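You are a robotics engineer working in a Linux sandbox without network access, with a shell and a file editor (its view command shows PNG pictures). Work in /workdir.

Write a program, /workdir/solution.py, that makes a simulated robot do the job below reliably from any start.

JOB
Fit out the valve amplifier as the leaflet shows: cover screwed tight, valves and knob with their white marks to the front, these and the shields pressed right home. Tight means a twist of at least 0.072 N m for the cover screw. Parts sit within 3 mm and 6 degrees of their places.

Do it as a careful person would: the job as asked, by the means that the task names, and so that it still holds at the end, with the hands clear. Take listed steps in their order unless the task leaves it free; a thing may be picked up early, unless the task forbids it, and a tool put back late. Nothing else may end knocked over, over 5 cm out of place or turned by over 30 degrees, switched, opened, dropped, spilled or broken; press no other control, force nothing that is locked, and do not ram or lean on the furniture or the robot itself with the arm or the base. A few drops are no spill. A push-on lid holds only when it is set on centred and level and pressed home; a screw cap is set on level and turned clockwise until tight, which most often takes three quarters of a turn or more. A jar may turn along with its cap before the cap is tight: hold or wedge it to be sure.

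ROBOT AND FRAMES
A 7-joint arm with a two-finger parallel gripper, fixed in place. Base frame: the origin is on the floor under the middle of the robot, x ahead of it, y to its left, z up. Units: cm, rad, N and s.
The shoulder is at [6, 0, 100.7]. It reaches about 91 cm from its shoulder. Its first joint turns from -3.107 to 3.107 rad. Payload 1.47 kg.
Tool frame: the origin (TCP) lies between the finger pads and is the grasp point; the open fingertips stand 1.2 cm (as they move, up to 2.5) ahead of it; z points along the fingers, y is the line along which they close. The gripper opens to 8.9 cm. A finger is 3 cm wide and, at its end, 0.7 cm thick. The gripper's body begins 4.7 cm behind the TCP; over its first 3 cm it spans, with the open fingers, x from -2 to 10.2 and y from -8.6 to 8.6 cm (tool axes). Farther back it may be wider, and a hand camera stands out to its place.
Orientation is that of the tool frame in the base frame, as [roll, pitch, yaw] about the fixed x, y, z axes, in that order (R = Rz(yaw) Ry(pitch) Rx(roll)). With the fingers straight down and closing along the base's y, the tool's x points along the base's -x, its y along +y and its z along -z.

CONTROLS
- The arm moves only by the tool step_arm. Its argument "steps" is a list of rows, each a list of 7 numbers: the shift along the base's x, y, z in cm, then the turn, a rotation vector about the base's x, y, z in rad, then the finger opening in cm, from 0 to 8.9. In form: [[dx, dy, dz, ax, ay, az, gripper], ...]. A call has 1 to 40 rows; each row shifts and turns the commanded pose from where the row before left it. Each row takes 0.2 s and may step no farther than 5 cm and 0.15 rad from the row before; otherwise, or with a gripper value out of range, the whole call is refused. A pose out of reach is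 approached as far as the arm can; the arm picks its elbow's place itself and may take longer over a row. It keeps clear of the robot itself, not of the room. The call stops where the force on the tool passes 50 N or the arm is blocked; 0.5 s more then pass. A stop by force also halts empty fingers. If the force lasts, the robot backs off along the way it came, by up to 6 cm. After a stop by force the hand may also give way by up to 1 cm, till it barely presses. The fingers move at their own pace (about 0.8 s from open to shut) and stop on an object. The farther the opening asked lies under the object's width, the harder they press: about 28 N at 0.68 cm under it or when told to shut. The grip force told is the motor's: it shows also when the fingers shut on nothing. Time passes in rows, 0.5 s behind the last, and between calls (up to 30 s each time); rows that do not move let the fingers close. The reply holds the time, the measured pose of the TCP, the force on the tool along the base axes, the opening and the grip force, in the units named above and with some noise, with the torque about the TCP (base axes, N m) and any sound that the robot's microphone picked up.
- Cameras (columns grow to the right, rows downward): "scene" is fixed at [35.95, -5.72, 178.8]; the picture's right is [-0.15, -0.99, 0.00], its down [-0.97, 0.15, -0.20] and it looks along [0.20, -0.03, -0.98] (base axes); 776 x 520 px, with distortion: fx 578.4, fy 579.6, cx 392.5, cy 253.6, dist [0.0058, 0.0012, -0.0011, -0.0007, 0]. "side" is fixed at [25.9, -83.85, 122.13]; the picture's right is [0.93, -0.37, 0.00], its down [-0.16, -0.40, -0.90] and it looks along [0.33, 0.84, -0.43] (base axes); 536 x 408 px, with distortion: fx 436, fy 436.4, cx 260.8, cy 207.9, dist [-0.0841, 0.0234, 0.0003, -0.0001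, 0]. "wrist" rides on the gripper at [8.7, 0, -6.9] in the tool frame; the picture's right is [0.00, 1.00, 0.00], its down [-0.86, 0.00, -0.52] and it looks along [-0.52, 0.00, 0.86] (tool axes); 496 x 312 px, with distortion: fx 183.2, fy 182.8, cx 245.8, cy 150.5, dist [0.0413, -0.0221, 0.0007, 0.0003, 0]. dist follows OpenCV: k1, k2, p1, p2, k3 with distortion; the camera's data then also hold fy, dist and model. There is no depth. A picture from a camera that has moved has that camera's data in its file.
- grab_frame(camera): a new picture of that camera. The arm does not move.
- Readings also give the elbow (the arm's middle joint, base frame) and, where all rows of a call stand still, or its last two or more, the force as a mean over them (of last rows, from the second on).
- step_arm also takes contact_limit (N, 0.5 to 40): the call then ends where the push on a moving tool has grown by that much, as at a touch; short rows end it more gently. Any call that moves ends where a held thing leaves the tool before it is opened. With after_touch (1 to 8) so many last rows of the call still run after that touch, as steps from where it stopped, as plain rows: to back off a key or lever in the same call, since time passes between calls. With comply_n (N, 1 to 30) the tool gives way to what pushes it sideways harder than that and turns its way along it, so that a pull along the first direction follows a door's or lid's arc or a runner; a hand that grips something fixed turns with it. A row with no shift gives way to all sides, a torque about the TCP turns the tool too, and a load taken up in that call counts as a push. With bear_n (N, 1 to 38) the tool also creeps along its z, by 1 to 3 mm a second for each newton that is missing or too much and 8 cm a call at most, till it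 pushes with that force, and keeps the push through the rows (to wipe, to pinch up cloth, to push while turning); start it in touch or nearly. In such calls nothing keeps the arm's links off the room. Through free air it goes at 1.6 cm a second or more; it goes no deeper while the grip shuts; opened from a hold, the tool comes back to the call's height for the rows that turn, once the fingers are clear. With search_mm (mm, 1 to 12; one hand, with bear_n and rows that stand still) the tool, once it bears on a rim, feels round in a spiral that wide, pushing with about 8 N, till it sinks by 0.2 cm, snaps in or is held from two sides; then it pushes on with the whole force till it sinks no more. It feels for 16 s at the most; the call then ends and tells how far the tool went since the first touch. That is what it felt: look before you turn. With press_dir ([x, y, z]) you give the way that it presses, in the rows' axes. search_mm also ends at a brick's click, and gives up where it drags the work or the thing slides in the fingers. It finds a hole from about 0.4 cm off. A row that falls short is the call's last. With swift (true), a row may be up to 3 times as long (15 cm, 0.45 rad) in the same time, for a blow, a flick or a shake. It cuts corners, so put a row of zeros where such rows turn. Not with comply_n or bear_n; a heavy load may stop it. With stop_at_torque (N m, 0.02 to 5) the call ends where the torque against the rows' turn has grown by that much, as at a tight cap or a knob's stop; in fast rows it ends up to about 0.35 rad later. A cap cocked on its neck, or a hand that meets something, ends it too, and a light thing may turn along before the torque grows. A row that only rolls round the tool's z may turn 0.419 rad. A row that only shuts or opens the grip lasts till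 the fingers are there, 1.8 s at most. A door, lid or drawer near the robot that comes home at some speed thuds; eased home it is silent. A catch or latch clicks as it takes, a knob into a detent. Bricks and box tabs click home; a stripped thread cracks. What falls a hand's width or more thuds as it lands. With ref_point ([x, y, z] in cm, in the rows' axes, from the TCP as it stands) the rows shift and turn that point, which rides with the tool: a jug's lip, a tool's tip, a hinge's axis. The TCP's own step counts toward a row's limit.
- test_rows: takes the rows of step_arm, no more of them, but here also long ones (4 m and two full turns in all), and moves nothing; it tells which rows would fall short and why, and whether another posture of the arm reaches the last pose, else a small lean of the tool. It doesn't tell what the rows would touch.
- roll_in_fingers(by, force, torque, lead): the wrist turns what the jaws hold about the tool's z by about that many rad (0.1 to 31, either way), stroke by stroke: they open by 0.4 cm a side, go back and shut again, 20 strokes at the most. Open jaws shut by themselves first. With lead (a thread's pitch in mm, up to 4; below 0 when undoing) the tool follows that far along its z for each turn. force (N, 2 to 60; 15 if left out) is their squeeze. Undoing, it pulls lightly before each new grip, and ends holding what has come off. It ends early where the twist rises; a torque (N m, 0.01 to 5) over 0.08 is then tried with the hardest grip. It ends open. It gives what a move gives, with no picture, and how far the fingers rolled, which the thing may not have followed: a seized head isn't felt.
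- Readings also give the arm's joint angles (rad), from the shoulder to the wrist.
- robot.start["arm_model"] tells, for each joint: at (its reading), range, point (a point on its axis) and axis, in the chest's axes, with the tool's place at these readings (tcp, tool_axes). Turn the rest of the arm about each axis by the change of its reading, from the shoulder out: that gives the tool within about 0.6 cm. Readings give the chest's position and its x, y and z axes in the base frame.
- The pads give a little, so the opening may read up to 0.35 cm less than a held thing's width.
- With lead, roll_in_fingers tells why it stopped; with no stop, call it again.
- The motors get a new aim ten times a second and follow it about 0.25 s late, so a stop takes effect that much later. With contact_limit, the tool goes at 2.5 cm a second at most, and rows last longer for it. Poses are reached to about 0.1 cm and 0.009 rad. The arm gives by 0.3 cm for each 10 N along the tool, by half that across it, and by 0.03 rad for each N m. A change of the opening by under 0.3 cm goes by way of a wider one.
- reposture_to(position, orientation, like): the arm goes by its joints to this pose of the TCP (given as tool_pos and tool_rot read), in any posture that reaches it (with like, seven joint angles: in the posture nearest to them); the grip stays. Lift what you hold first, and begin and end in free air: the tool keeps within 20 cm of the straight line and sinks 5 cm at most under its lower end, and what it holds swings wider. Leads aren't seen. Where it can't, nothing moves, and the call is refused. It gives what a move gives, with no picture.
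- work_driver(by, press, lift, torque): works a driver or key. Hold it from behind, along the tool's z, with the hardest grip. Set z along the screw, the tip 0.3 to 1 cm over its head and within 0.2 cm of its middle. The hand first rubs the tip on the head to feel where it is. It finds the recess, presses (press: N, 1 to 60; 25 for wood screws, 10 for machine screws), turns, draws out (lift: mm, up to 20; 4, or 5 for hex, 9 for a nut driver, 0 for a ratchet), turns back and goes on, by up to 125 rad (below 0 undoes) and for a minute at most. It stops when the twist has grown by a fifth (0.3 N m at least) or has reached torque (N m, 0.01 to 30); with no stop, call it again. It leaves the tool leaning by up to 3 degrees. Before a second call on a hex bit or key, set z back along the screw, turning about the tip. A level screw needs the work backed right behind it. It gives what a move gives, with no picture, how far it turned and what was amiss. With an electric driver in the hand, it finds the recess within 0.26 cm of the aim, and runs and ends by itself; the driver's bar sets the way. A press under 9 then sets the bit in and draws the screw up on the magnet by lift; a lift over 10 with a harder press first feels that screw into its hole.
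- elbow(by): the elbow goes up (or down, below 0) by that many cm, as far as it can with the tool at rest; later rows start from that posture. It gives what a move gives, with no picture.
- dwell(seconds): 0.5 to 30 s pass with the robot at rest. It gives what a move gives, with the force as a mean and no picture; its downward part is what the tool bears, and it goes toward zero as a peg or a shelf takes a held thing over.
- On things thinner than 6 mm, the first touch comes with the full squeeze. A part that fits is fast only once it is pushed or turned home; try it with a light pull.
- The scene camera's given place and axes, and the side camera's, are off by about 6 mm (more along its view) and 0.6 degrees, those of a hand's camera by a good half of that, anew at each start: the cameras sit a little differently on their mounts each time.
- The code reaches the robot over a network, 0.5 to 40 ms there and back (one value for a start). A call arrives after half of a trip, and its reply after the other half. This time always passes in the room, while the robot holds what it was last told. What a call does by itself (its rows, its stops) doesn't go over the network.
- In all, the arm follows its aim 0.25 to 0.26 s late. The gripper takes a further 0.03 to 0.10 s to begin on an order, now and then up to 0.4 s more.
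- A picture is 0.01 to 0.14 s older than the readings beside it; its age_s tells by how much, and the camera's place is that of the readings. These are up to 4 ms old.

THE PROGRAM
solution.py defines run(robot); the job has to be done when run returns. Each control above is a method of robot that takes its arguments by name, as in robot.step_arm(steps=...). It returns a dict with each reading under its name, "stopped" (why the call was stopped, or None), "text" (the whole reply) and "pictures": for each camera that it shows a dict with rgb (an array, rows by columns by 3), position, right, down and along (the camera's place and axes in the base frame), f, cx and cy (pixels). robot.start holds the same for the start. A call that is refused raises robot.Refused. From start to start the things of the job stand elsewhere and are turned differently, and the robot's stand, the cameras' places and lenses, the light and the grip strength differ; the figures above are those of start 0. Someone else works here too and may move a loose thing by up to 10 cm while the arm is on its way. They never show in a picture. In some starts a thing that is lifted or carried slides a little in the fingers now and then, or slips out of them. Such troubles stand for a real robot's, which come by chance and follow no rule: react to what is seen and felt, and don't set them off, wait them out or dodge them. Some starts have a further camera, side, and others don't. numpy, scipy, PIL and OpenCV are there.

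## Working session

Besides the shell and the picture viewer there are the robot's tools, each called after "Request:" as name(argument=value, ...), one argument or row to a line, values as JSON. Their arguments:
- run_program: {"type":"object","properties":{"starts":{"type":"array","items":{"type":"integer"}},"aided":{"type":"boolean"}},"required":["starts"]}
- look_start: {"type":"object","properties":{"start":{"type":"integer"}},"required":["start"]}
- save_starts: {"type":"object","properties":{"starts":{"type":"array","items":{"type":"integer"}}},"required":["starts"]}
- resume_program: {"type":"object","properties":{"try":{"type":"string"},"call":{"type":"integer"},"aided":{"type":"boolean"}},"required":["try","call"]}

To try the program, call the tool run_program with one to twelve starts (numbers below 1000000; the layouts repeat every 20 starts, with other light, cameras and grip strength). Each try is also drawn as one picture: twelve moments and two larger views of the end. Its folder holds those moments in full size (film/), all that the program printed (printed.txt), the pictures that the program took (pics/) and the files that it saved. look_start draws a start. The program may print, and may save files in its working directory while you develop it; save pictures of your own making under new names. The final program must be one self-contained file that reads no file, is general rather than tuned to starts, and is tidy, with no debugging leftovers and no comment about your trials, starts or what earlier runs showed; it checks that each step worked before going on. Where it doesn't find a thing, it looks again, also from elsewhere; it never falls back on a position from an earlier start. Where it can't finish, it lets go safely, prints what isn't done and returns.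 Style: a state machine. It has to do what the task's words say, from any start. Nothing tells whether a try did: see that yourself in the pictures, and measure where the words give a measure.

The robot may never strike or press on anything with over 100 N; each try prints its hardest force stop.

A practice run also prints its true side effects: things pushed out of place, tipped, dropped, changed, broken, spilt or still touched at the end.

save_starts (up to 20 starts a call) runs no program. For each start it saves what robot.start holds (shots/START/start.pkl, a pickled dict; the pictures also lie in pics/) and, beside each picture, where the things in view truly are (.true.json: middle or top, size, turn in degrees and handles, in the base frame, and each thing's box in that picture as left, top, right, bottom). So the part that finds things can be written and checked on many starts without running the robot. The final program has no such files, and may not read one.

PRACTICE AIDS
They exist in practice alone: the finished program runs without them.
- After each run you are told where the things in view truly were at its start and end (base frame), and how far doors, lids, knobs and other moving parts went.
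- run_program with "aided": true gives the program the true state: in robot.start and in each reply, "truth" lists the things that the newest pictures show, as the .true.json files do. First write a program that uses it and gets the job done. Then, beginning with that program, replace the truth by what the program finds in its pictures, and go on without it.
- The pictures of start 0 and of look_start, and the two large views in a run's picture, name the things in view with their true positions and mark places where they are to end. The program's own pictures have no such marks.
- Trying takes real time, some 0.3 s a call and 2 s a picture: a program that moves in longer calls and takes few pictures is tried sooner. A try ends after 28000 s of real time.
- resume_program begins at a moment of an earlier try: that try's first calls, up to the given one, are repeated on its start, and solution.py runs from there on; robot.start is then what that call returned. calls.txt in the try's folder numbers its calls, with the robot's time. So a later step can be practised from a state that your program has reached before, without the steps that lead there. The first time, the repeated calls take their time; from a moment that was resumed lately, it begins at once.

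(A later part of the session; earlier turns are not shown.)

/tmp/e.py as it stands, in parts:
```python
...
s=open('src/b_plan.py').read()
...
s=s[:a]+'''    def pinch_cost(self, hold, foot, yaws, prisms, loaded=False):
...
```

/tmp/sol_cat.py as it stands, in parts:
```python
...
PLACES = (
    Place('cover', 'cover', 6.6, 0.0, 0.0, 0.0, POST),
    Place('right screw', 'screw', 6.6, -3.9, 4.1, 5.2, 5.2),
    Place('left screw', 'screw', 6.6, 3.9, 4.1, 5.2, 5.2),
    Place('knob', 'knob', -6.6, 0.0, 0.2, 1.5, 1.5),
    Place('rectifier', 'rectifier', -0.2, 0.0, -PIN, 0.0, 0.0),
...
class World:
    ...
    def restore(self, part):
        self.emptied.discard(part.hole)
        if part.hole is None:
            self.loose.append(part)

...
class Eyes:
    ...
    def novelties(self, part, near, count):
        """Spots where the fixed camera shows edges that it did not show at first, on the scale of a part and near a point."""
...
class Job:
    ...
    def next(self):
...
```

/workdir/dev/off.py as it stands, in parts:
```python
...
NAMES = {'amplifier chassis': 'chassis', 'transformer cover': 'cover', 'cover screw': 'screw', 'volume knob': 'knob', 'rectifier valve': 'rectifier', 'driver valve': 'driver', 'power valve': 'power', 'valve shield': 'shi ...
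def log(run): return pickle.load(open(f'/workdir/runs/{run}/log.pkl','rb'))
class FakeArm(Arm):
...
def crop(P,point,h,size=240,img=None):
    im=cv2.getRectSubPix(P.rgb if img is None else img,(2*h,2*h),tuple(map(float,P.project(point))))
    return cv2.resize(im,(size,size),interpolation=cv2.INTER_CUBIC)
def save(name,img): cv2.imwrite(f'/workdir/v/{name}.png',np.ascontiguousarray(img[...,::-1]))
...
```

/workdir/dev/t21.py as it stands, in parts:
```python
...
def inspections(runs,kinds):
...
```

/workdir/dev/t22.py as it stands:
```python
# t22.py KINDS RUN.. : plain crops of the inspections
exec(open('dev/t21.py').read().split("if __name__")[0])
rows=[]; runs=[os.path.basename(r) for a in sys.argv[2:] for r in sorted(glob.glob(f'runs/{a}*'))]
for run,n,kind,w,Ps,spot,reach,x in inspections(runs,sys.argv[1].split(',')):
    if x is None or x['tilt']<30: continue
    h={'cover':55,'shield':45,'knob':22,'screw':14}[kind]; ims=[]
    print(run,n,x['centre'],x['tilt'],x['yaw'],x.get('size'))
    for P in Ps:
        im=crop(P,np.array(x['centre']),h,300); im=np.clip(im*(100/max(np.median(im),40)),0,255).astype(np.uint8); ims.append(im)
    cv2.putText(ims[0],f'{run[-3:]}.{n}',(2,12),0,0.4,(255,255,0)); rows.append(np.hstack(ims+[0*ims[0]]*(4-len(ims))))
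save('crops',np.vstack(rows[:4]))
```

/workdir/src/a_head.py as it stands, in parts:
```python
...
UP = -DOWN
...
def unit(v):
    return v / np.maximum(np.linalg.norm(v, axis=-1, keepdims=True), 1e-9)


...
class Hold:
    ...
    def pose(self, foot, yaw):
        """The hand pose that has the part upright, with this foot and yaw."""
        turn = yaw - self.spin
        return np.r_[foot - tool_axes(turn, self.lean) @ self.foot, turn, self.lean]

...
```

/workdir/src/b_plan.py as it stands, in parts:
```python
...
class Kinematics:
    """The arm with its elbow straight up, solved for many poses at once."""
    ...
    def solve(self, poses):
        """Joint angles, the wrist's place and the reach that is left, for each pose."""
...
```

```bash
cd /workdir; grep -n -E "INSPECT|SEEK|^[a-z]|tumble|passed|blocked|leant" runs/045_start173/trace.txt | cut -c1-260 | sed -n 6,22p; echo; grep -n -E "INSPECT|SEEK|^[a-z]|tumble|passed|blocked|leant" runs/045_start175/trace.txt | cut -c1-240
```

```text
49:  INSPECT spot [ 32.69 -24.7   78.83] 4.199999999999999 -> lying knob [ 32.51 -24.58  78.83] yaw -82 s=14.4 err [-0.09 -0.08  0.08] tilt 86 yaw -174.0 cpu 1.5
53:#93 t=182.2 tumble knob
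56:  INSPECT spot [ 13.8  -51.46  73.03] 3.5 -> lying knob [ 13.8  -51.46  73.03] yaw 177 s=15.4 err [ 0.   -0.06  0.08] tilt 86 yaw 91.0 cpu 0.7
60:#113 t=220.2 tumble knob
63:  INSPECT spot [ 25.91 -50.65  73.03] 3.5 -> knob [ 25.91 -50.65  73.03] yaw 34 s=15.7 err [ 0.01 -0.05  0.03] tilt 0 yaw 123.0 cpu 1.4
100:carry: the shield is not in the fingers
103:  SEEK lost [  6.81 -44.26  83.96] spots [array([-30.99,  -2.51,  73.03]), array([-30.92,   2.61,  73.03]), array([  6.81, -44.26,  73.03])] true [[12.8, -36.6, 77.1], [6.8, -44.2, 77.1]]
105:      #173 step_arm {} t=316.3 p=[-32.09, -13.52, 89.85] F=[-0.1, 1.9, 0.1] gap=8.87 gf=0.1 ['stopped in row 5: the force on the tool passed its limit at 60 N (the readings are from af']
106:      #174 step_arm {} t=317.4 p=[-30.97, -14.3, 89.54] F=[0.3, 0.5, -0.1] gap=8.87 gf=0.0 ['stopped in row 3: the force on the tool passed its limit at 66 N (the readings are from af']
107:  INSPECT spot [-30.99  -2.51  73.03] 6.300000000000001 -> lying shield [-30.67  -6.41  73.03] yaw 125 s=6.7 err [-43.47  30.19  -1.97] tilt 0 yaw 139.0 cpu 0.6
109:      #179 step_arm {} t=326.5 p=[-30.72, -16.52, 90.73] F=[0.6, -0.1, 0.3] gap=8.87 gf=0.1 ['stopped in row 7: the force on the tool passed its limit at 56 N (the readings are from af']
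110:      #180 step_arm {} t=327.6 p=[-29.38, -17.79, 90.43] F=[-0.5, 1.7, 0.2] gap=8.87 gf=0.0 ['stopped in row 3: the force on the tool passed its limit at 64 N (the readings are from af']
111:  INSPECT spot [-30.92   2.61  73.03] 6.300000000000001 -> lying shield [-30.28  -0.38  73.03] yaw 114 s=4.3 err [-43.08  36.22  -1.97] tilt 0 yaw 139.0 cpu 0.5
113:      #181 step_arm {} t=329.1 p=[-29.61, -17.89, 90.2] F=[0.2, 0.6, -0.2] gap=8.87 gf=0.2 ['stopped in row 3: the force on the tool passed its limit at 63 N (the readings are from af']
114:      #182 step_arm {} t=330.1 p=[-29.73, -18.27, 90.04] F=[-0.3, -0.4, 0.1] gap=8.87 gf=0.1 ['stopped in row 3: the force on the tool passed its limit at 65 N (the readings are from af']
115:      #183 step_arm {} t=331.2 p=[-29.03, -19.2, 89.78] F=[0.0, -1.9, -0.1] gap=8.87 gf=0.0 ['stopped in row 3: the force on the tool passed its limit at 79 N (the readings are from af']
116:      #184 step_arm {} t=332.5 p=[-26.43, -21.43, 90.15] F=[0.3, -0.7, 0.1] gap=8.87 gf=0.0 ['stopped in row 4: the force on the tool passed its limit at 58 N (the readings are from af']

16:      #20 step_arm {} t=55.8 p=[46.98, -28.89, 97.07] F=[-0.3, 0.5, -1.8] gap=5.6 gf=26.0 ['the forearm leant on something, up to 30 N', 'stopped in row 30: the arm was blocked (forearm on something outside); the commanded pose ']
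17:carry: the arm was stopped on its way: stopped in row 30: the arm was blocked (forearm on something outside); the commanded pose is now the measured one
38:carry: the knob is not in the fingers
41:  SEEK lost [ 51.24 -27.24  95.72] spots [array([ 43.9 , -33.44,  72.89]), array([ 43.83, -29.96,  72.89]), array([ 51.24, -27.24,  72.89])] true [[43.8, -33.6, 73.9]]
43:  INSPECT spot [ 43.9  -33.44  72.89] 4.199999999999999 -> upturned knob [ 43.82 -33.62  72.89] yaw 0 s=11.3 err [ 0.02 -0.02 -0.11] tilt 180 yaw 150.0 cpu 1.0
47:#69 t=139.8 tumble knob
50:  INSPECT spot [ 47.31 -13.99  78.69] 3.5 -> lying knob [ 47.19 -14.11  78.69] yaw -103 s=12.6 err [-0.11 -0.01 -0.06] tilt 86 yaw -6.0 cpu 1.4
54:#89 t=180.4 tumble knob
57:  INSPECT spot [ 42.81 -14.99  78.69] 3.5 -> lying knob [ 42.86 -14.86  78.69] yaw 88 s=13.2 err [-0.04  0.04 -0.06] tilt 86 yaw -172.0 cpu 0.7
61:#109 t=220.6 tumble knob
64:  INSPECT spot [ 47.31 -13.99  78.69] 3.5 -> knob [ 47.36 -14.04  78.69] yaw -38 s=13.8 err [ 0.06  0.06 -0.11] tilt 0 yaw 53.0 cpu 1.4
100:carry: the shield is not in the fingers
103:  SEEK lost [ 47.95 -28.6   72.89] spots [array([ 46.73, -25.12,  72.89]), array([ 48.17, -32.33,  72.89]), array([ 47.95, -28.6 ,  72.89])] true [[47.6, -28.8, 75.1], [39.3, -31.0, 77.1]]
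105:  INSPECT spot [ 46.73 -25.12  72.89] 6.300000000000001 -> lying shield [ 47.6  -28.66  72.89] yaw -78 s=14.6 err [-0.    0.14 -0.11] tilt 90 yaw 12.0 cpu 1.2
109:#186 t=350.2 tumble right shield
112:  INSPECT spot [ 47.6  -28.66  72.89] 3.5 -> lying shield [ 47.4  -28.34  72.89] yaw -149 s=12.0 err [ 0.    0.06 -0.11] tilt 90 yaw -60.0 cpu 0.6
116:#206 t=385.7 tumble right shield
119:  INSPECT spot [ 46.45 -31.2   72.89] 3.5 -> upturned shield [ 46.4  -31.2   72.89] yaw 0 s=6.7 err [-0.1  -0.   -0.16] tilt 180 yaw 180.0 cpu 0.4
120:inspect: the lost shield is not found
123:  SEEK lost [ 46.45 -31.2   72.89] spots [array([ 46.28, -31.73,  72.89]), array([ 50.72, -32.13,  72.89]), array([ 54.64, -41.52,  72.89]), array([ 41.96, -32.35,  72.89]), array([ 46.45, -31.2 ,  72.89])] true [[46.5, -31.2, 77.1], [3
125:  INSPECT spot [ 46.28 -31.73  72.89] 6.300000000000001 -> upturned shield [ 46.64 -31.02  72.89] yaw 0 s=9.3 err [ 0.14  0.18 -0.16] tilt 180 yaw 180.0 cpu 1.7
129:#239 t=449.1 tumble right shield
132:  INSPECT spot [ 46.64 -31.02  72.89] 3.5 -> lying shield [ 46.91 -31.03  72.89] yaw 31 s=13.8 err [ 0.01 -0.03 -0.11] tilt 90 yaw -61.0 cpu 2.9
136:#259 t=494.3 tumble right shield
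146:carry: the shield is not in the fingers
149:  SEEK lost [45.81  0.51 78.69] spots [array([46.44,  1.9 , 78.69]), array([45.71,  6.15, 78.69]), array([45.81,  0.51, 78.69])] true [[46.8, -33.5, 75.1], [46.7, 2.4, 80.9]]
151:  INSPECT spot [46.44  1.9  78.69] 6.300000000000001 -> lying shield [46.72  2.41 78.69] yaw -91 s=18.5 err [ 0.02  0.01 -0.11] tilt 90 yaw 179.0 cpu 2.2
155:grasp: the hand touched something on its way to the lying shield
158:  SEEK lost [46.72  2.41 78.69] spots [array([46.46,  2.19, 78.69]), array([45.73,  6.44, 78.69]), array([46.17, -2.13, 78.69]), array([46.72,  2.41, 78.69])] true [[46.8, -33.5, 75.1], [46.7, 2.4, 80.9]]
160:  INSPECT spot [46.46  2.19 78.69] 6.300000000000001 -> lying shield [46.7   2.47 78.69] yaw -91 s=18.9 err [-0.    0.07 -0.11] tilt 90 yaw 179.0 cpu 3.1
164:#315 t=607.3 tumble left shield
166:tumble: something is in the way of the lying shield
168:#321 t=625.8 tumble left shield
170:tumble: something is in the way of the lying shield
172:#327 t=639.8 tumble left shield
175:  INSPECT spot [ 39.2  -30.9   72.89] 3.5 -> lying shield [ 39.05 -31.01  72.89] yaw -151 s=14.8 err [-0.05 -0.01 -0.11] tilt 90 yaw 120.0 cpu 0.6
179:#347 t=678.8 tumble left shield
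183:      #356 reposture_to {} t=699.8 p=[12.37, -18.54, 99.94] F=[-0.3, 0.1, 0.4] gap=5.58 gf=0.2 ['the wrist leant on something, up to 66 N', 'stopped: the force on the tool passed its limit at 50 N (the readings are from after the s']
```

View /workdir/runs/045_start173/film.png

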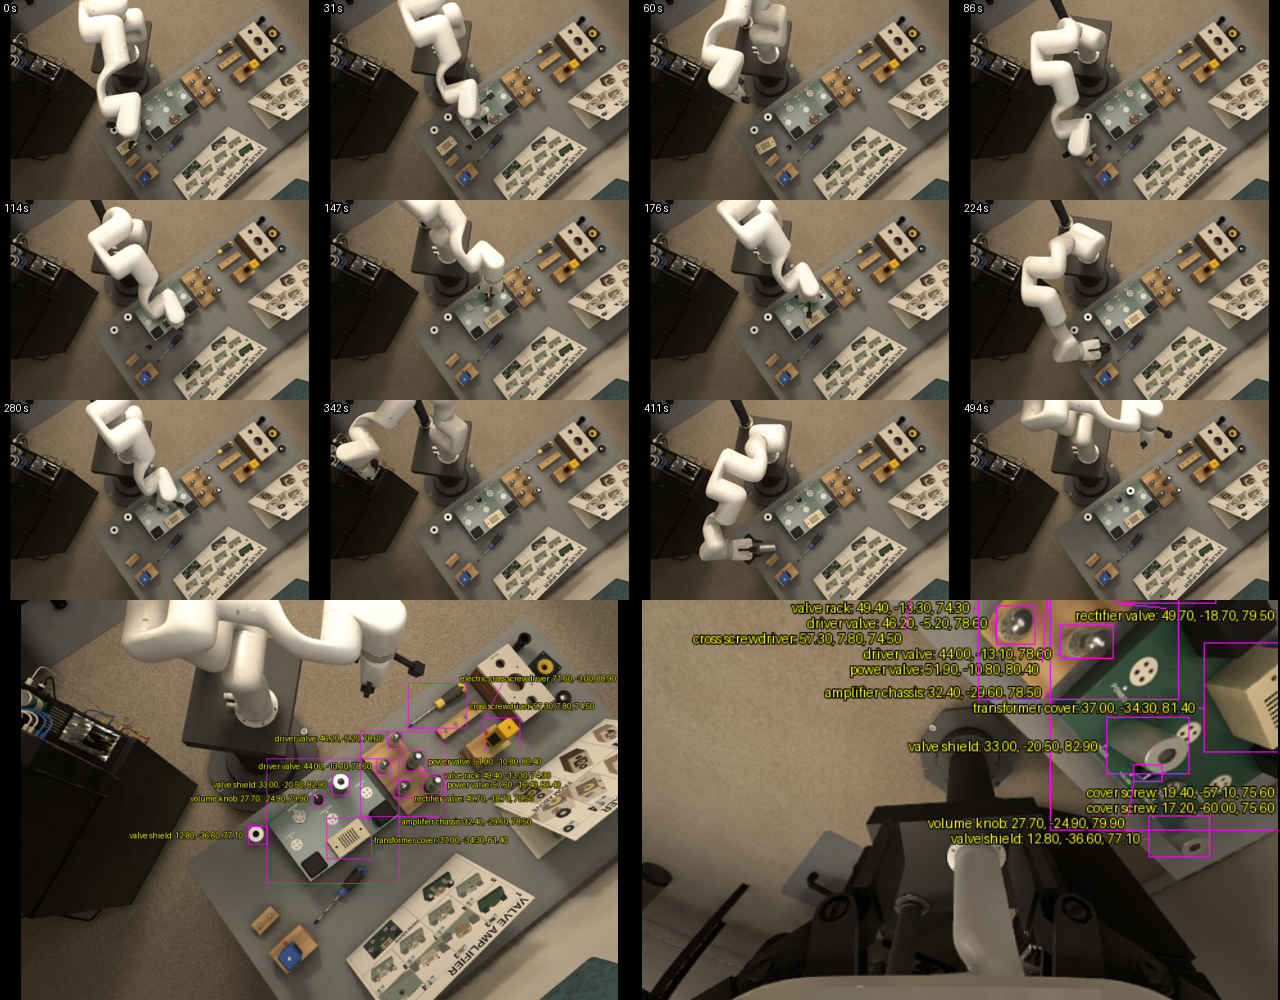

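```bash
cd /workdir; sed -n 10,20p runs/045_start175/trace.txt | cut -c1-260; sed -n 176,190p runs/045_start175/trace.txt | cut -c1-330; tail -8 runs/045_start175/calls.txt; grep -l -E "leant on|passed its limit|blocked" runs/0[34]*/trace.txt runs/0[34]*/printed.txt 2>/dev/null | tr '\n' ' '
```

```text
    cover [ 47.93 -28.62  72.89] s=0.79 err [-0.07 -0.02 -0.11] yaw -0.2 tilt 0
   hold [2.  0.  4.2] lean 0.0 spin -180.0
#11 t=33.2 approach cover
    cover [ 47.95 -28.6   72.89] s=0.84 err [-0.05  0.   -0.11] yaw -0.0 tilt 0
#13 t=39.8 grasp cover
   hold [ 2.01 -0.    4.25] lean 0.0 spin -180.0
      #20 step_arm {} t=55.8 p=[46.98, -28.89, 97.07] F=[-0.3, 0.5, -1.8] gap=5.6 gf=26.0 ['the forearm leant on something, up to 30 N', 'stopped in row 30: the arm was blocked (forearm on something outside); the commanded pose ']
carry: the arm was stopped on its way: stopped in row 30: the arm was blocked (forearm on something outside); the commanded pose is now the measured one
#20 t=55.8 recover cover
#23 t=57.2 carry cover
   hold [ 2.08 -0.    4.26] lean 0.2 spin -180.0
   hold [-0.81 -0.    4.83] lean -40.0 spin 180.0
#341 t=670.5 grasp left shield
   hold [-0.78  0.    4.77] lean -40.0 spin 180.0
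#347 t=678.8 tumble left shield
      #349 step_arm {'contact_limit': 3.0} t=689.3 p=[39.88, -30.05, 80.79] F=[0.5, 0.5, -0.2] gap=4.06 gf=27.0 ['stopped in row 15: the force on the tool changed by as much as was asked; the commanded po']
SKIPPED left shield
#353 t=694.1 finish 
      #356 reposture_to {} t=699.8 p=[12.37, -18.54, 99.94] F=[-0.3, 0.1, 0.4] gap=5.58 gf=0.2 ['the wrist leant on something, up to 66 N', 'stopped: the force on the tool passed its limit at 50 N (the readings are from after the s']
The amplifier is fitted out.
349 689.3 s step_arm
350 690.3 s step_arm
351 691.0 s step_arm
352 692.8 s step_arm
353 694.1 s step_arm
354 695.3 s step_arm
355 697.6 s step_arm
356 699.8 s reposture_to
runs/043_start176/trace.txt runs/044_start171/trace.txt runs/045_start173/trace.txt runs/045_start175/trace.txt runs/044_start171/printed.txt runs/045_start173/printed.txt runs/045_start175/printed.txt 
```

View /workdir/runs/045_start175/film.png

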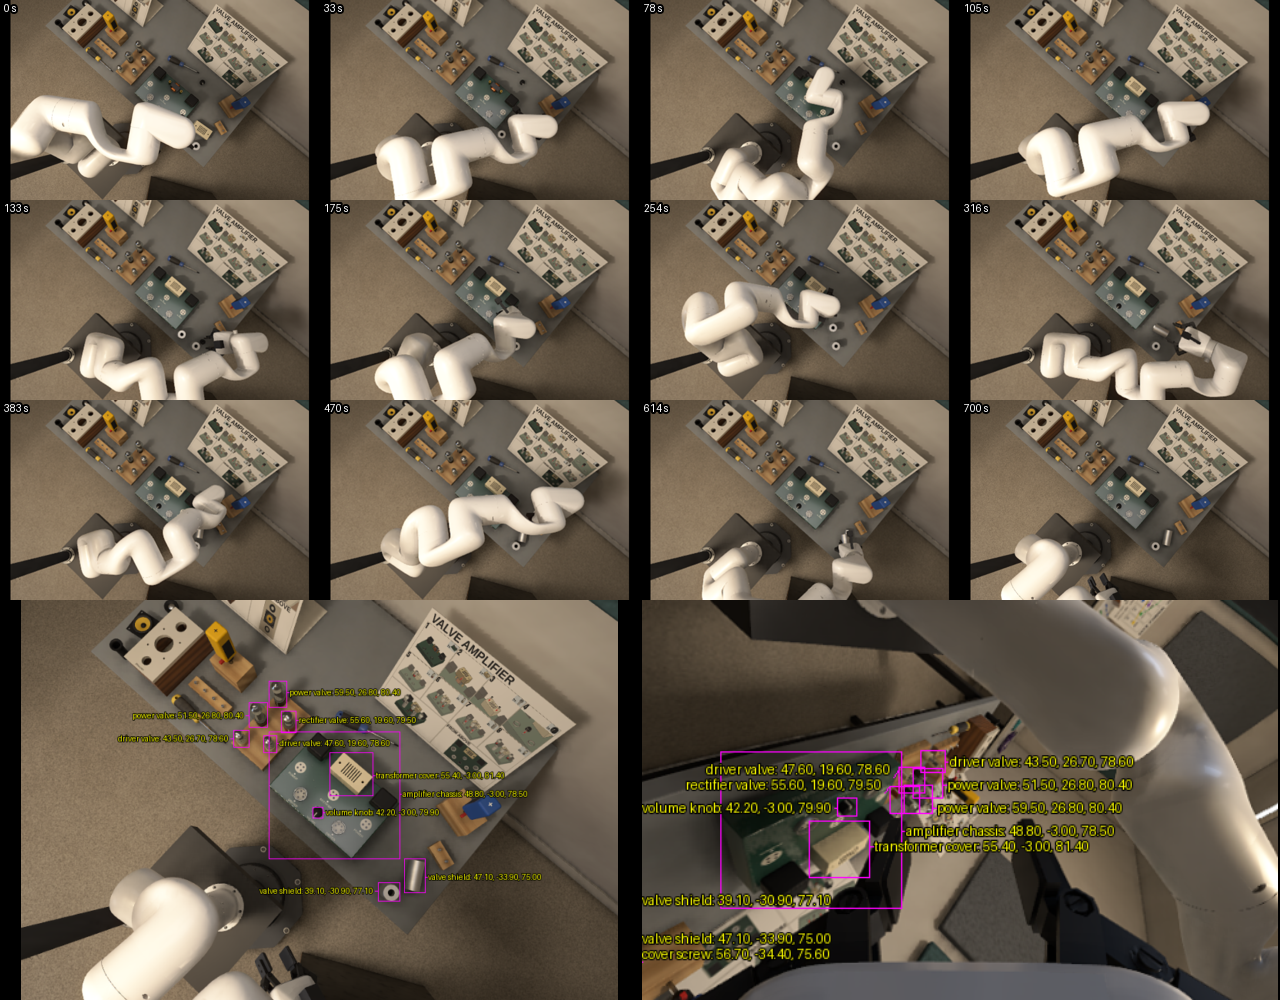

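```bash
cd /workdir; cat > dev/t23.py <<'EOF'
exec(open('dev/off.py').read())
for run in sys.argv[1:]:
    L=log(run); kin=Kinematics(L['start']); last=None
    for e in L['log']:
        if (e['state'],e['spot'] and e['spot'][0])==last: continue
        last=e['state'],e['spot'] and e['spot'][0]
        a=FakeArm(e); j,w,_=kin.solve(a.pose[None]); el=np.array(e['reply']['elbow'])-kin.shoulder
        d=unit((w[0]-kin.shoulder)*[1,1,0]); lat=el@np.cross(UP,d)
        print(e['n'],e['state'][:7].ljust(7),a.position.round(0),'tilt',round(math.degrees(a.pose[4])),'lat',round(lat),'q',a.joints.round(1),'dq',(a.joints-j[0]).round(1))
EOF
python3 dev/t23.py 045_start175 | cut -c1-170
```

```text
3 survey  [ 25. -23. 104.] tilt 0 lat 0 q [-0.9 -0.6 -0.   2.4 -0.   1.4  1.7] dq [ 0.  0. -0. -0. -0.  0.  0.]
5 calibra [46. -4. 94.] tilt -6 lat 2 q [-0.5 -0.2  0.3  2.3  0.2  1.   1.5] dq [-0.3 -0.   0.3  0.   0.1  0.  -0.1]
11 locate  [ 48. -27.  93.] tilt 0 lat 2 q [ 0.   0.2 -0.6  2.   0.1  1.  -2. ] dq [ 0.6  0.  -0.6 -0.   0.1  0.  -0.1]
13 approac [ 48. -26.  84.] tilt 0 lat 8 q [ 0.3  0.4 -0.9  2.1  0.4  0.8  0.6] dq [ 0.8  0.1 -0.9 -0.   0.4  0.1 -0.3]
18 grasp   [ 48. -27.  77.] tilt 0 lat 9 q [ 0.2  0.5 -0.7  2.1  0.6  0.7  0.5] dq [ 0.7  0.1 -0.7 -0.   0.6  0.1 -0.4]
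23 recover [ 47. -29.  98.] tilt 61 lat -23 q [ 1.  -1.4 -1.5  1.9 -0.3  1.2 -1.4] dq [ 2.1 -1.7 -1.5  0.1 -1.3 -0.4  0.9]
25 carry   [55. -5. 90.] tilt 0 lat -17 q [ 1.8 -0.7 -1.7  2.  -0.8  1.2 -1.1] dq [ 1.9 -0.9 -1.7 -0.1 -0.8  0.3  0.6]
37 check   [55. -5. 89.] tilt 0 lat -17 q [ 1.8 -0.7 -1.7  2.  -0.8  1.2 -1.1] dq [ 1.9 -0.9 -1.7 -0.1 -0.8  0.3  0.6]
40 locate  [ 70. -10.  93.] tilt 0 lat 0 q [-0.1  0.7 -0.   1.2  0.   1.3 -1.5] dq [ 0.  0. -0. -0.  0. -0. -0.]
42 approac [ 69. -12.  85.] tilt 0 lat -1 q [-0.3  0.7  0.1  1.4 -0.1  1.1 -2.4] dq [-0.1  0.   0.1 -0.  -0.1  0.   0.1]
47 grasp   [ 70. -12.  76.] tilt 0 lat -2 q [-0.3  0.9  0.1  1.4 -0.1  0.9 -2.4] dq [-0.1  0.   0.1 -0.  -0.1  0.   0.1]
55 seek    [ 23. -25. 104.] tilt 0 lat 0 q [-1.  -0.6 -0.   2.4 -0.   1.4  1.7] dq [ 0. -0. -0.  0. -0. -0.  0.]
57 inspect [ 41. -33.  86.] tilt 0 lat -1 q [-0.9  0.2  0.2  2.2 -0.   0.8  2.5] dq [-0.2  0.   0.2 -0.  -0.   0.   0. ]
68 grasp   [ 45. -35.  76.] tilt -30 lat -5 q [-1.   0.9  0.4  1.3 -0.3  1.5  0.2] dq [-0.3  0.   0.4 -0.  -0.3  0.   0.2]
76 inspect [ 45. -11.  91.] tilt 0 lat -16 q [-2.   0.6  1.8  2.3 -0.7  1.1 -1.9] dq [-1.7  0.7  1.8 -0.  -0.7  0.2  0.5]
88 grasp   [ 47. -15.  82.] tilt 20 lat -4 q [-1.2  0.2  0.7  2.3  0.3  0.8 -2. ] dq [-0.7  0.1  0.7  0.  -0.2 -0.   0.1]
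96 inspect [ 40. -16.  98.] tilt -17 lat 23 q [-1.8 -1.   0.9  2.4  1.   1.4  1.6] dq [-1.3 -0.5  0.9 -0.1  0.8  0.5 -0.6]
108 grasp   [ 43. -17.  82.] tilt -30 lat 15 q [-2.7 -0.7  1.9  2.2  1.   1.4  0.3] dq [-2.  -0.9  1.9 -0.1  0.5  0.4 -0.4]
116 inspect [44. -9. 96.] tilt 0 lat 9 q [-1.2 -0.4  0.9  2.3  0.3  1.1 -2.7] dq [-1.  -0.2  0.9 -0.   0.3  0.1 -0.3]
128 grasp   [ 47. -14.  82.] tilt 0 lat 17 q [-2.1 -0.7  1.8  2.3  0.9  0.9 -1.3] dq [-1.8 -0.8  1.8 -0.1  0.9  0.3 -0.6]
131 carry   [42. -3. 85.] tilt -1 lat 27 q [-1.6 -1.2  1.3  2.5  1.2  1.4  1.2] dq [-1.5 -1.   1.3 -0.1  1.1  0.7 -0.8]
152 check   [42. -3. 86.] tilt 0 lat 27 q [-1.6 -1.2  1.3  2.5  1.1  1.4  1.2] dq [-1.5 -1.   1.3 -0.1  1.1  0.6 -0.8]
155 locate  [ 37. -23.  93.] tilt 0 lat -2 q [-0.4 -0.2 -0.2  2.4 -0.1  1.   2. ] dq [ 0.3 -0.  -0.2  0.  -0.1 -0.   0.1]
157 approac [ 45. -24.  86.] tilt 0 lat 1 q [-0.3  0.1 -0.3  2.2  0.   0.8 -0.1] dq [ 0.3  0.  -0.3 -0.   0.  -0.  -0. ]
162 grasp   [ 45. -24.  80.] tilt 0 lat 2 q [-0.3  0.3 -0.3  2.3  0.1  0.6 -0.1] dq [ 0.3  0.  -0.3 -0.   0.1  0.  -0.1]
172 seek    [ 23. -25. 104.] tilt 0 lat 0 q [-1.  -0.6  0.   2.4  0.   1.4 -1.7] dq [-0. -0.  0.  0.  0. -0. -0.]
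174 inspect [ 44. -19.  90.] tilt -17 lat 2 q [-0.7 -0.2  0.3  2.5 -0.3  0.6 -2.1] dq [-0.3 -0.   0.3  0.   0.1 -0.  -0.1]
185 grasp   [ 47. -28.  76.] tilt 20 lat 0 q [-0.5  0.4 -0.   2.3 -0.8  0.3  1.5] dq [ 0. -0. -0.  0.  0. -0. -0.]
193 inspect [ 42. -32.  90.] tilt -17 lat 0 q [-0.7  0.1 -0.1  2.2  0.4  0.9  1.5] dq [ 0.1 -0.  -0.1  0.   0.  -0.  -0. ]
205 grasp   [ 51. -26.  76.] tilt -30 lat -4 q [-0.6  0.7  0.3  1.7 -0.6  1.2 -0.5] dq [-0.2  0.   0.3 -0.  -0.2  0.1  0.1]
213 inspect [ 38. -31.  95.] tilt 0 lat 0 q [-0.5 -0.1 -0.3  2.2 -0.   1.   2.4] dq [ 0.3  0.  -0.3 -0.  -0.   0.   0. ]
224 seek    [ 26.  22. 104.] tilt 0 lat 0 q [ 0.8 -0.6  0.   2.4  0.   1.4 -1.7] dq [-0.  0.  0. -0.  0.  0. -0.]
226 inspect [ 45. -26.  91.] tilt 0 lat 1 q [ 0.2  0.1 -0.8  2.1  0.1  0.9 -2.5] dq [ 0.8  0.  -0.8 -0.   0.1  0.  -0. ]
238 grasp   [ 47. -30.  81.] tilt 50 lat 20 q [ 0.6  1.4 -1.3  1.7  0.5  1.3  1.7] dq [ 0.9  0.7 -1.3  0.   1.2 -0.1 -0.8]
246 inspect [ 45. -24.  90.] tilt -17 lat -2 q [ 0.4 -0.1 -0.9  2.4 -0.5  0.7 -2. ] dq [ 0.9 -0.  -0.9 -0.  -0.1  0.   0.1]
258 grasp   [ 47. -31.  76.] tilt 0 lat 10 q [ 0.   0.6 -0.7  2.   0.6  0.7 -1.6] dq [ 0.7  0.1 -0.7 -0.   0.6  0.1 -0.4]
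268 locate  [ 37. -32.  93.] tilt 0 lat 0 q [-0.7 -0.  -0.1  2.2 -0.   1.   2. ] dq [ 0.1 -0.  -0.1  0.  -0.  -0.   0. ]
270 approac [ 39. -31.  86.] tilt 0 lat 0 q [-0.7  0.1 -0.1  2.3  0.   0.8 -0.1] dq [ 0.1  0.  -0.1 -0.   0.  -0.  -0. ]
274 grasp   [ 39. -31.  80.] tilt 0 lat 1 q [-0.7  0.2 -0.1  2.3  0.   0.6 -0.1] dq [ 0.1  0.  -0.1  0.   0.  -0.  -0. ]
285 seek    [ 26.  22. 104.] tilt 0 lat 0 q [ 0.8 -0.6  0.   2.4  0.   1.4  1.7] dq [-0.  0.  0.  0.  0. -0. -0.]
287 inspect [ 40.  -4. 101.] tilt 0 lat -4 q [ 0.2 -0.5 -0.3  2.4 -0.1  1.3  2.5] dq [ 0.3 -0.  -0.3 -0.  -0.1  0.   0.1]
301 seek    [ 26.  22. 104.] tilt 0 lat -2 q [ 0.9 -0.6 -0.1  2.4 -0.   1.4 -1.5] dq [ 0.1  0.  -0.1 -0.  -0.   0.   0. ]
303 inspect [41.  6. 96.] tilt -17 lat -7 q [ 0.7 -0.6 -0.4  2.6 -0.5  1.  -1.9] dq [ 0.4 -0.  -0.4 -0.  -0.2  0.1  0.2]
314 grasp   [47.  2. 82.] tilt 20 lat -9 q [ 1.7 -0.3 -1.8  2.5  0.   0.6 -1.7] dq [ 1.8 -0.4 -1.8  0.  -0.5 -0.1  0.4]
321 recover [ 44. -34.  94.] tilt 20 lat -8 q [ 1.2 -0.4 -2.   1.9  0.   1.1 -1.6] dq [ 2.1 -0.6 -2.   0.  -0.4 -0.1  0.3]
334 inspect [ 38. -22.  95.] tilt 0 lat 13 q [ 1.4  0.5 -2.1  2.3  0.5  1.1 -2.8] dq [ 2.   0.8 -2.1 -0.   0.5  0.1 -0.4]
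346 grasp   [ 42. -29.  76.] tilt -40 lat 18 q [ 0.5  1.1 -1.1  1.9  0.3  1.1 -1.2] dq [ 0.9  0.4 -1.1  0.   0.9 -0.1 -0.7]
```

```bash
cd /workdir; for s in 178 169 164 167; do echo == $s; grep -E "INSPECT|SEEK|^[a-z]|tumble|passed|blocked|leant" runs/045_start$s/trace.txt | cut -c1-170 | uniq | head -14; done; python3 dev/t22.py shield 045_start175 045_start178 >/dev/null; cat > /tmp/t.py <<'EOF'
exec(open('dev/t21.py').read().split("if __name__")[0])
rows=[]
want={('045_start175',172+1),}
L=list(inspections(['045_start175','045_start178','045_start169'],['shield']))
print([(r[0][-3:],r[1]) for r in L])
for i in (1,2,6,11,len(L)-1):
    run,n,kind,w,Ps,spot,reach,x=L[i]; ims=[]
    for P in Ps:
        im=crop(P,np.array(x['centre'] if x else spot),45,240); im=np.clip(im*(100/max(np.median(im),40)),0,255).astype(np.uint8); ims.append(im)
    cv2.putText(ims[0],f'{run[-3:]}.{n}',(2,12),0,0.4,(255,255,0)); rows.append(np.hstack(ims+[0*ims[0]]*(4-len(ims))))
save('crops',np.vstack(rows))
EOF
python3 /tmp/t.py
```

```text
== 178
carry: there is no clear way
carry: the knob is not in the fingers
  SEEK lost [55.81 -1.53 78.8 ] spots [array([55.75, -2.4 , 78.8 ]), array([58.36, -4.76, 78.8 ]), array([55.81, -1.53, 78.8 ])] true [[55.8, -2.1, 80.1]]
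  INSPECT spot [55.75 -2.4  78.8 ] 4.199999999999999 -> lying knob [55.82 -2.1  78.8 ] yaw 61 s=14.1 err [ 0.02 -0.    0.05] tilt 86 yaw -31.0 cpu 2.6
#74 t=143.0 tumble knob
  INSPECT spot [ 59.28 -22.6   73.  ] 3.5 -> lying knob [ 59.15 -22.65  73.  ] yaw -152 s=15.8 err [-0.05 -0.05  0.05] tilt 86 yaw 119.0 cpu 1.0
#93 t=181.8 tumble knob
  INSPECT spot [57.79  3.48 78.8 ] 3.5 -> knob [57.71  3.6  78.8 ] yaw -41 s=15.2 err [0.01 0.   0.  ] tilt 0 yaw 48.0 cpu 1.3
carry: the shield is not in the fingers
  SEEK lost [55.81 -1.53 78.8 ] spots [array([56.75, -4.84, 78.8 ]), array([54.31, -1.07, 78.8 ]), array([55.81, -1.53, 78.8 ])] true [[49.8, -20.0, 77.1], [56.5, -3.3, 8
  INSPECT spot [56.75 -4.84 78.8 ] 6.300000000000001 -> lying shield [56.47 -3.34 78.8 ] yaw 91 s=18.3 err [-0.03 -0.04  0.  ] tilt 90 yaw 2.0 cpu 1.1
#169 t=304.9 tumble right shield
  INSPECT spot [ 59.55 -32.45  73.  ] 3.5 -> shield [ 59.55 -32.44  73.  ] yaw 0 s=20.2 err [-0.05  0.06 -0.05] tilt 0 yaw -77.0 cpu 0.6
carry: the shield is not in the fingers
== 169
carry: the cover is not in the fingers
  SEEK lost [ 59.38 -35.6   73.01] spots [array([ 54.74, -34.87,  73.01]), array([ 61.83, -32.78,  73.01]), array([ 59.38, -35.6 ,  73.01])] true [[57.9, -33.5, 75.6]]
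  INSPECT spot [ 54.74 -34.87  73.01] 7.0 -> cover [ 57.89 -33.37  73.01] yaw 15 s=50.8 err [-0.01  0.13  0.01] tilt 0 yaw 15.0 cpu 5.8
carry: there is no clear way
carry: the shield is not in the fingers
  SEEK lost [ 57.33 -10.56  78.81] spots [array([ 58.66, -12.2 ,  78.81]), array([60.72, -8.27, 78.81]), array([ 57.33, -10.56,  78.81])] true [[50.8, -27.7, 77.1], [59.3
  INSPECT spot [ 58.66 -12.2   78.81] 6.300000000000001 -> lying shield [ 59.3  -12.6   78.81] yaw 78 s=18.2 err [0.   0.1  0.01] tilt 90 yaw 169.0 cpu 1.0
inspect: the hand has no room at the lying shield
  SEEK lost [ 59.3  -12.6   78.81] spots [array([ 58.85, -12.29,  78.81]), array([60.91, -8.36, 78.81]), array([ 57.15, -16.4 ,  78.81]), array([ 59.3 , -12.6 ,  78.81])]
  INSPECT spot [ 58.85 -12.29  78.81] 6.300000000000001 -> lying shield [ 59.25 -12.69  78.81] yaw 78 s=20.7 err [-0.05  0.01  0.01] tilt 90 yaw 169.0 cpu 1.0
inspect: the hand has no room at the lying shield
  SEEK lost [ 59.25 -12.69  78.81] spots [array([ 58.85, -12.29,  78.81]), array([60.91, -8.36, 78.81]), array([ 57.15, -16.4 ,  78.81]), array([ 59.25, -12.69,  78.81])]
  INSPECT spot [ 58.85 -12.29  78.81] 6.300000000000001 -> lying shield [ 59.25 -12.61  78.81] yaw 79 s=19.1 err [-0.05  0.09  0.01] tilt 90 yaw 169.0 cpu 1.0
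inspect: the hand has no room at the lying shield
== 164
carry: the cover is not in the fingers
  SEEK lost [ 59.7  -32.06  72.95] spots [array([ 64.59, -30.89,  72.95]), array([ 63.13, -25.51,  72.95]), array([ 59.7 , -32.06,  72.95])] true [[64.0, -30.8, 75.6]]
  INSPECT spot [ 64.59 -30.89  72.95] 7.0 -> cover [ 63.94 -30.79  72.95] yaw 92 s=49.0 err [-0.06  0.01 -0.05] tilt 0 yaw 94.0 cpu 5.9
carry: there is no clear way
carry: the shield is not in the fingers
  SEEK lost [ 59.7  -32.06  72.95] spots [array([ 57.9 , -35.23,  72.95]), array([ 59.88, -29.55,  72.95]), array([ 59.7 , -32.06,  72.95])] true [[51.6, -30.3, 77.1], [5
  INSPECT spot [ 57.9  -35.23  72.95] 6.300000000000001 -> lying shield [ 59.08 -33.07  72.95] yaw 62 s=11.4 err [-0.02  0.03 -0.05] tilt 90 yaw -27.0 cpu 1.1
#135 t=238.6 tumble right shield
  INSPECT spot [ 50.72 -42.08  72.95] 3.5 -> shield [ 50.79 -42.    72.95] yaw 0 s=16.3 err [-0.01  0.1  -0.1 ] tilt 0 yaw -84.0 cpu 0.6
carry: the shield is not in the fingers
  SEEK lost [ 59.7  -32.06  72.95] spots [array([ 56.99, -34.31,  72.95]), array([ 62.61, -30.86,  72.95]), array([ 59.7 , -32.06,  72.95])] true [[59.4, -33.0, 75.1], [5
  INSPECT spot [ 56.99 -34.31  72.95] 6.300000000000001 -> lying shield [ 59.36 -33.01  72.95] yaw 24 s=10.2 err [-0.04 -0.01 -0.05] tilt 90 yaw 114.0 cpu 1.2
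#214 t=360.4 tumble left shield
  INSPECT spot [ 50.79 -42.    72.95] 3.5 -> shield [ 50.79 -41.89  72.95] yaw 0 s=16.2 err [-0.11  0.01 -0.1 ] tilt 0 yaw 68.0 cpu 0.6
== 167
carry: there is no clear way
approach: the shield no longer stands as it did
carry: the shield is not in the fingers
  SEEK lost [63.38 -6.37 78.81] spots [array([64.3 , -6.85, 78.81]), array([ 64.68, -11.38,  78.81]), array([63.92, -2.36, 78.81]), array([63.38, -6.37, 78.81])] true [[6
  INSPECT spot [64.3  -6.85 78.81] 6.300000000000001 -> lying shield [64.18 -8.43 78.81] yaw 101 s=19.3 err [-0.02 -0.03  0.01] tilt 90 yaw 11.0 cpu 1.1
#113 t=188.6 tumble right shield
  INSPECT spot [ 66.2  -22.72  73.01] 3.5 -> shield [ 66.13 -22.65  73.01] yaw 0 s=19.8 err [-0.07  0.05 -0.04] tilt 0 yaw 84.0 cpu 0.7
carry: the shield is not in the fingers
  SEEK lost [ 65.47 -32.08  73.01] spots [array([ 67.89, -29.9 ,  73.01]), array([ 64.07, -32.89,  73.01]), array([ 65.47, -32.08,  73.01])] true [[61.0, -10.2, 82.9], [6
  INSPECT spot [ 67.89 -29.9   73.01] 6.300000000000001 -> lying shield [ 65.6  -32.54  73.01] yaw -142 s=15.1 err [ 0.1  -0.04  0.01] tilt 90 yaw 128.0 cpu 1.7
#194 t=328.3 tumble left shield
  INSPECT spot [ 56.43 -25.99  73.01] 3.5 -> lying shield [ 56.7  -26.06  73.01] yaw -89 s=13.7 err [0.   0.04 0.01] tilt 90 yaw -180.0 cpu 2.0
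#214 t=365.2 tumble left shield
  INSPECT spot [ 65.47 -32.08  73.01] 3.5 -> lying shield [ 65.86 -32.2   73.01] yaw 61 s=15.1 err [0.06 0.1  0.01] tilt 90 yaw -29.0 cpu 0.5
[('175', 172), ('175', 191), ('175', 211), ('175', 224), ('175', 244), ('175', 285), ('175', 301), ('175', 332), ('178', 154), ('178', 174), ('178', 234), ('178', 247), ('178', 260), ('178', 274), ('178', 287), ('169', 117), ('169', 130), ('169', 143), ('169', 156), ('169', 169)]
```

View /workdir/v/crops.png

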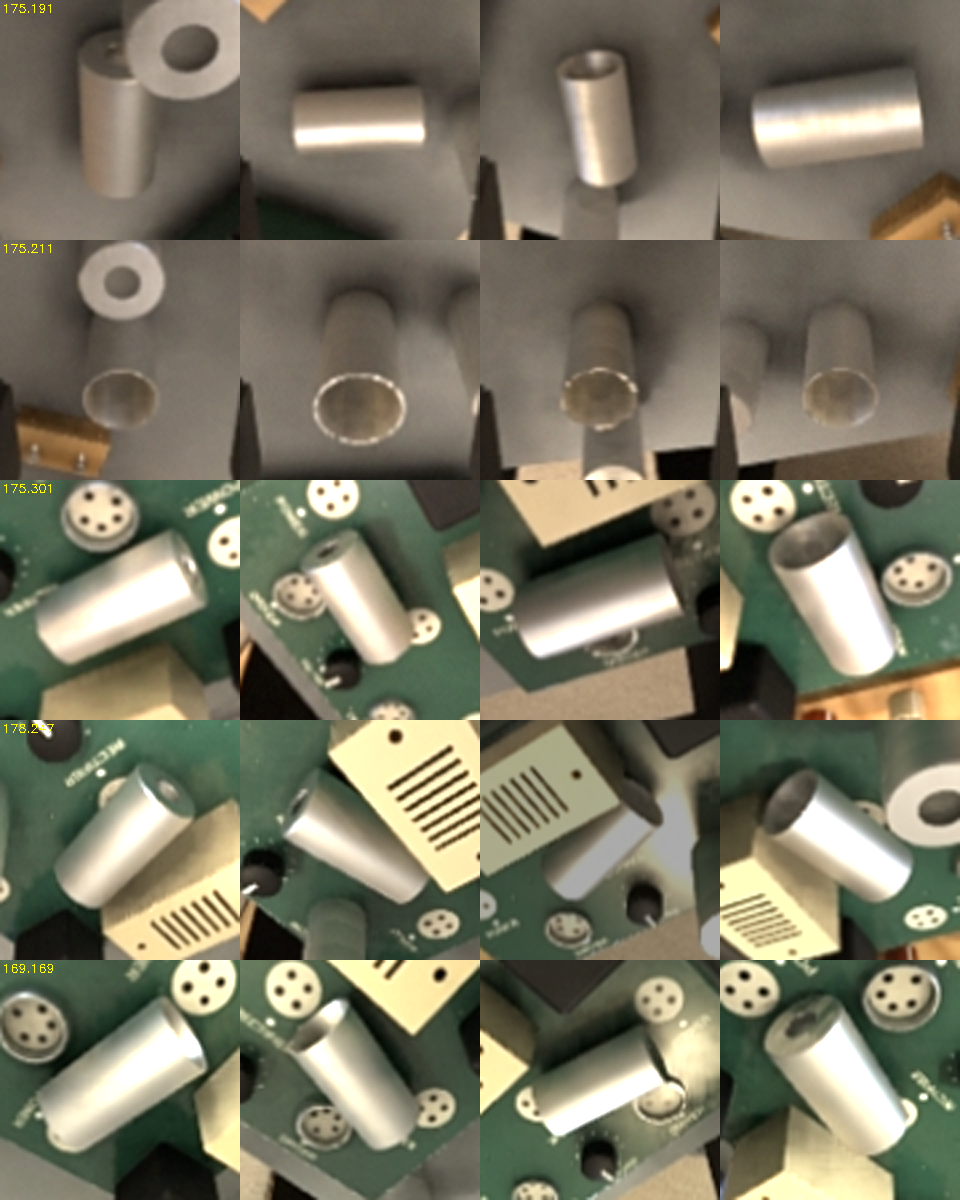

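```bash
cd /workdir; grep -E "not in the fingers" runs/0[0-3]*/printed.txt runs/04[0-2]*/printed.txt | sed 's/runs.//; s/.printed.txt//' | cut -c1-90; cat > /tmp/t.py <<'EOF'
exec(open('dev/off.py').read())
src=open('/tmp/sol_cat.py').read()
import inspect
for run in sorted(glob.glob('runs/04[45]_*')):
    run=os.path.basename(run); L=log(run)['log']; first=next(e for e in L if e['cam']=='scene')['pic']
    for e in L:
        if e['state']!='seek' or e['troubles']>1: continue
        w,arm,eyes,P=restore(e,first); kind=next(p.kind for p in PLACES if p.name==e['step'][1])
        heats=[]; orig=cv2.minMaxLoc
        def spy(h): r=orig(h); heats.append(r[1]); return r
        cv2.minMaxLoc=spy; sp=eyes.novelties(kind,e['lost'],3); cv2.minMaxLoc=orig
        T=[x['centre'] for x in e['truth'] if NAMES.get(x['name'])==kind]
        print(run[-3:],kind,[(round(1000*h,1),round(min([math.dist(s[:2],t[:2]) for t in T]+[99]))) for h,s in zip(heats,sp)])
EOF
python3 /tmp/t.py
```

```text
025_start5:carry: the knob is not in the fingers
036_start12:recover: the knob is not in the fingers
038_start108:recover: the cover is not in the fingers
038_start3:recover: the shield is not in the fingers
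039_start140:grasp: the knob is not in the fingers
039_start150:recover: the shield is not in the fingers
041_start212:recover: the knob is not in the fingers
041_start215:grasp: the cover is not in the fingers
041_start216:grasp: the cover is not in the fingers
041_start216:recover: the cover is not in the fingers
041_start218:recover: the screw is not in the fingers
041_start222:recover: the shield is not in the fingers
171 cover [(7.4, 4), (2.7, 6), (2.5, 6)]
171 shield [(17.9, 2), (11.3, 2), (10.9, 7)]
173 cover [(21.4, 1), (18.3, 4), (10.6, 7)]
173 knob [(50.0, 0), (6.8, 3), (5.5, 3)]
173 shield [(7.2, 3), (6.5, 4), (2.3, 3)]
175 cover [(6.2, 3), (4.4, 3), (3.3, 3)]
175 knob [(15.6, 0), (4.5, 37), (2.7, 40)]
175 shield [(9.3, 4), (7.3, 3), (2.2, 3)]
175 shield [(41.1, 1), (23.5, 4), (15.0, 5)]
178 knob [(50.9, 0), (6.6, 4), (6.3, 4)]
164 cover [(34.5, 1), (14.5, 5), (13.9, 6)]
164 shield [(12.0, 2), (10.2, 4), (7.9, 1)]
164 shield [(8.8, 3), (4.6, 4), (2.5, 3)]
167 shield [(11.0, 4), (3.6, 1), (3.0, 9)]
169 cover [(14.7, 3), (11.5, 4), (5.1, 5)]
169 shield [(54.3, 1), (25.1, 5), (23.1, 4)]
173 cover [(10.1, 3), (4.2, 5), (3.7, 2)]
173 knob [(51.5, 0), (6.6, 3), (5.6, 4)]
173 shield [(3.0, 30), (2.0, 34), (0.8, 55)]
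175 knob [(20.8, 0), (3.8, 4), (3.5, 35)]
175 shield [(11.3, 4), (7.6, 4), (3.6, 30)]
175 shield [(46.2, 1), (23.4, 4), (16.9, 5)]
178 knob [(50.2, 0), (6.4, 4), (6.1, 3)]
178 shield [(37.2, 2), (17.9, 3), (13.7, 6)]
178 shield [(29.2, 4), (19.2, 3), (7.4, 3)]
```

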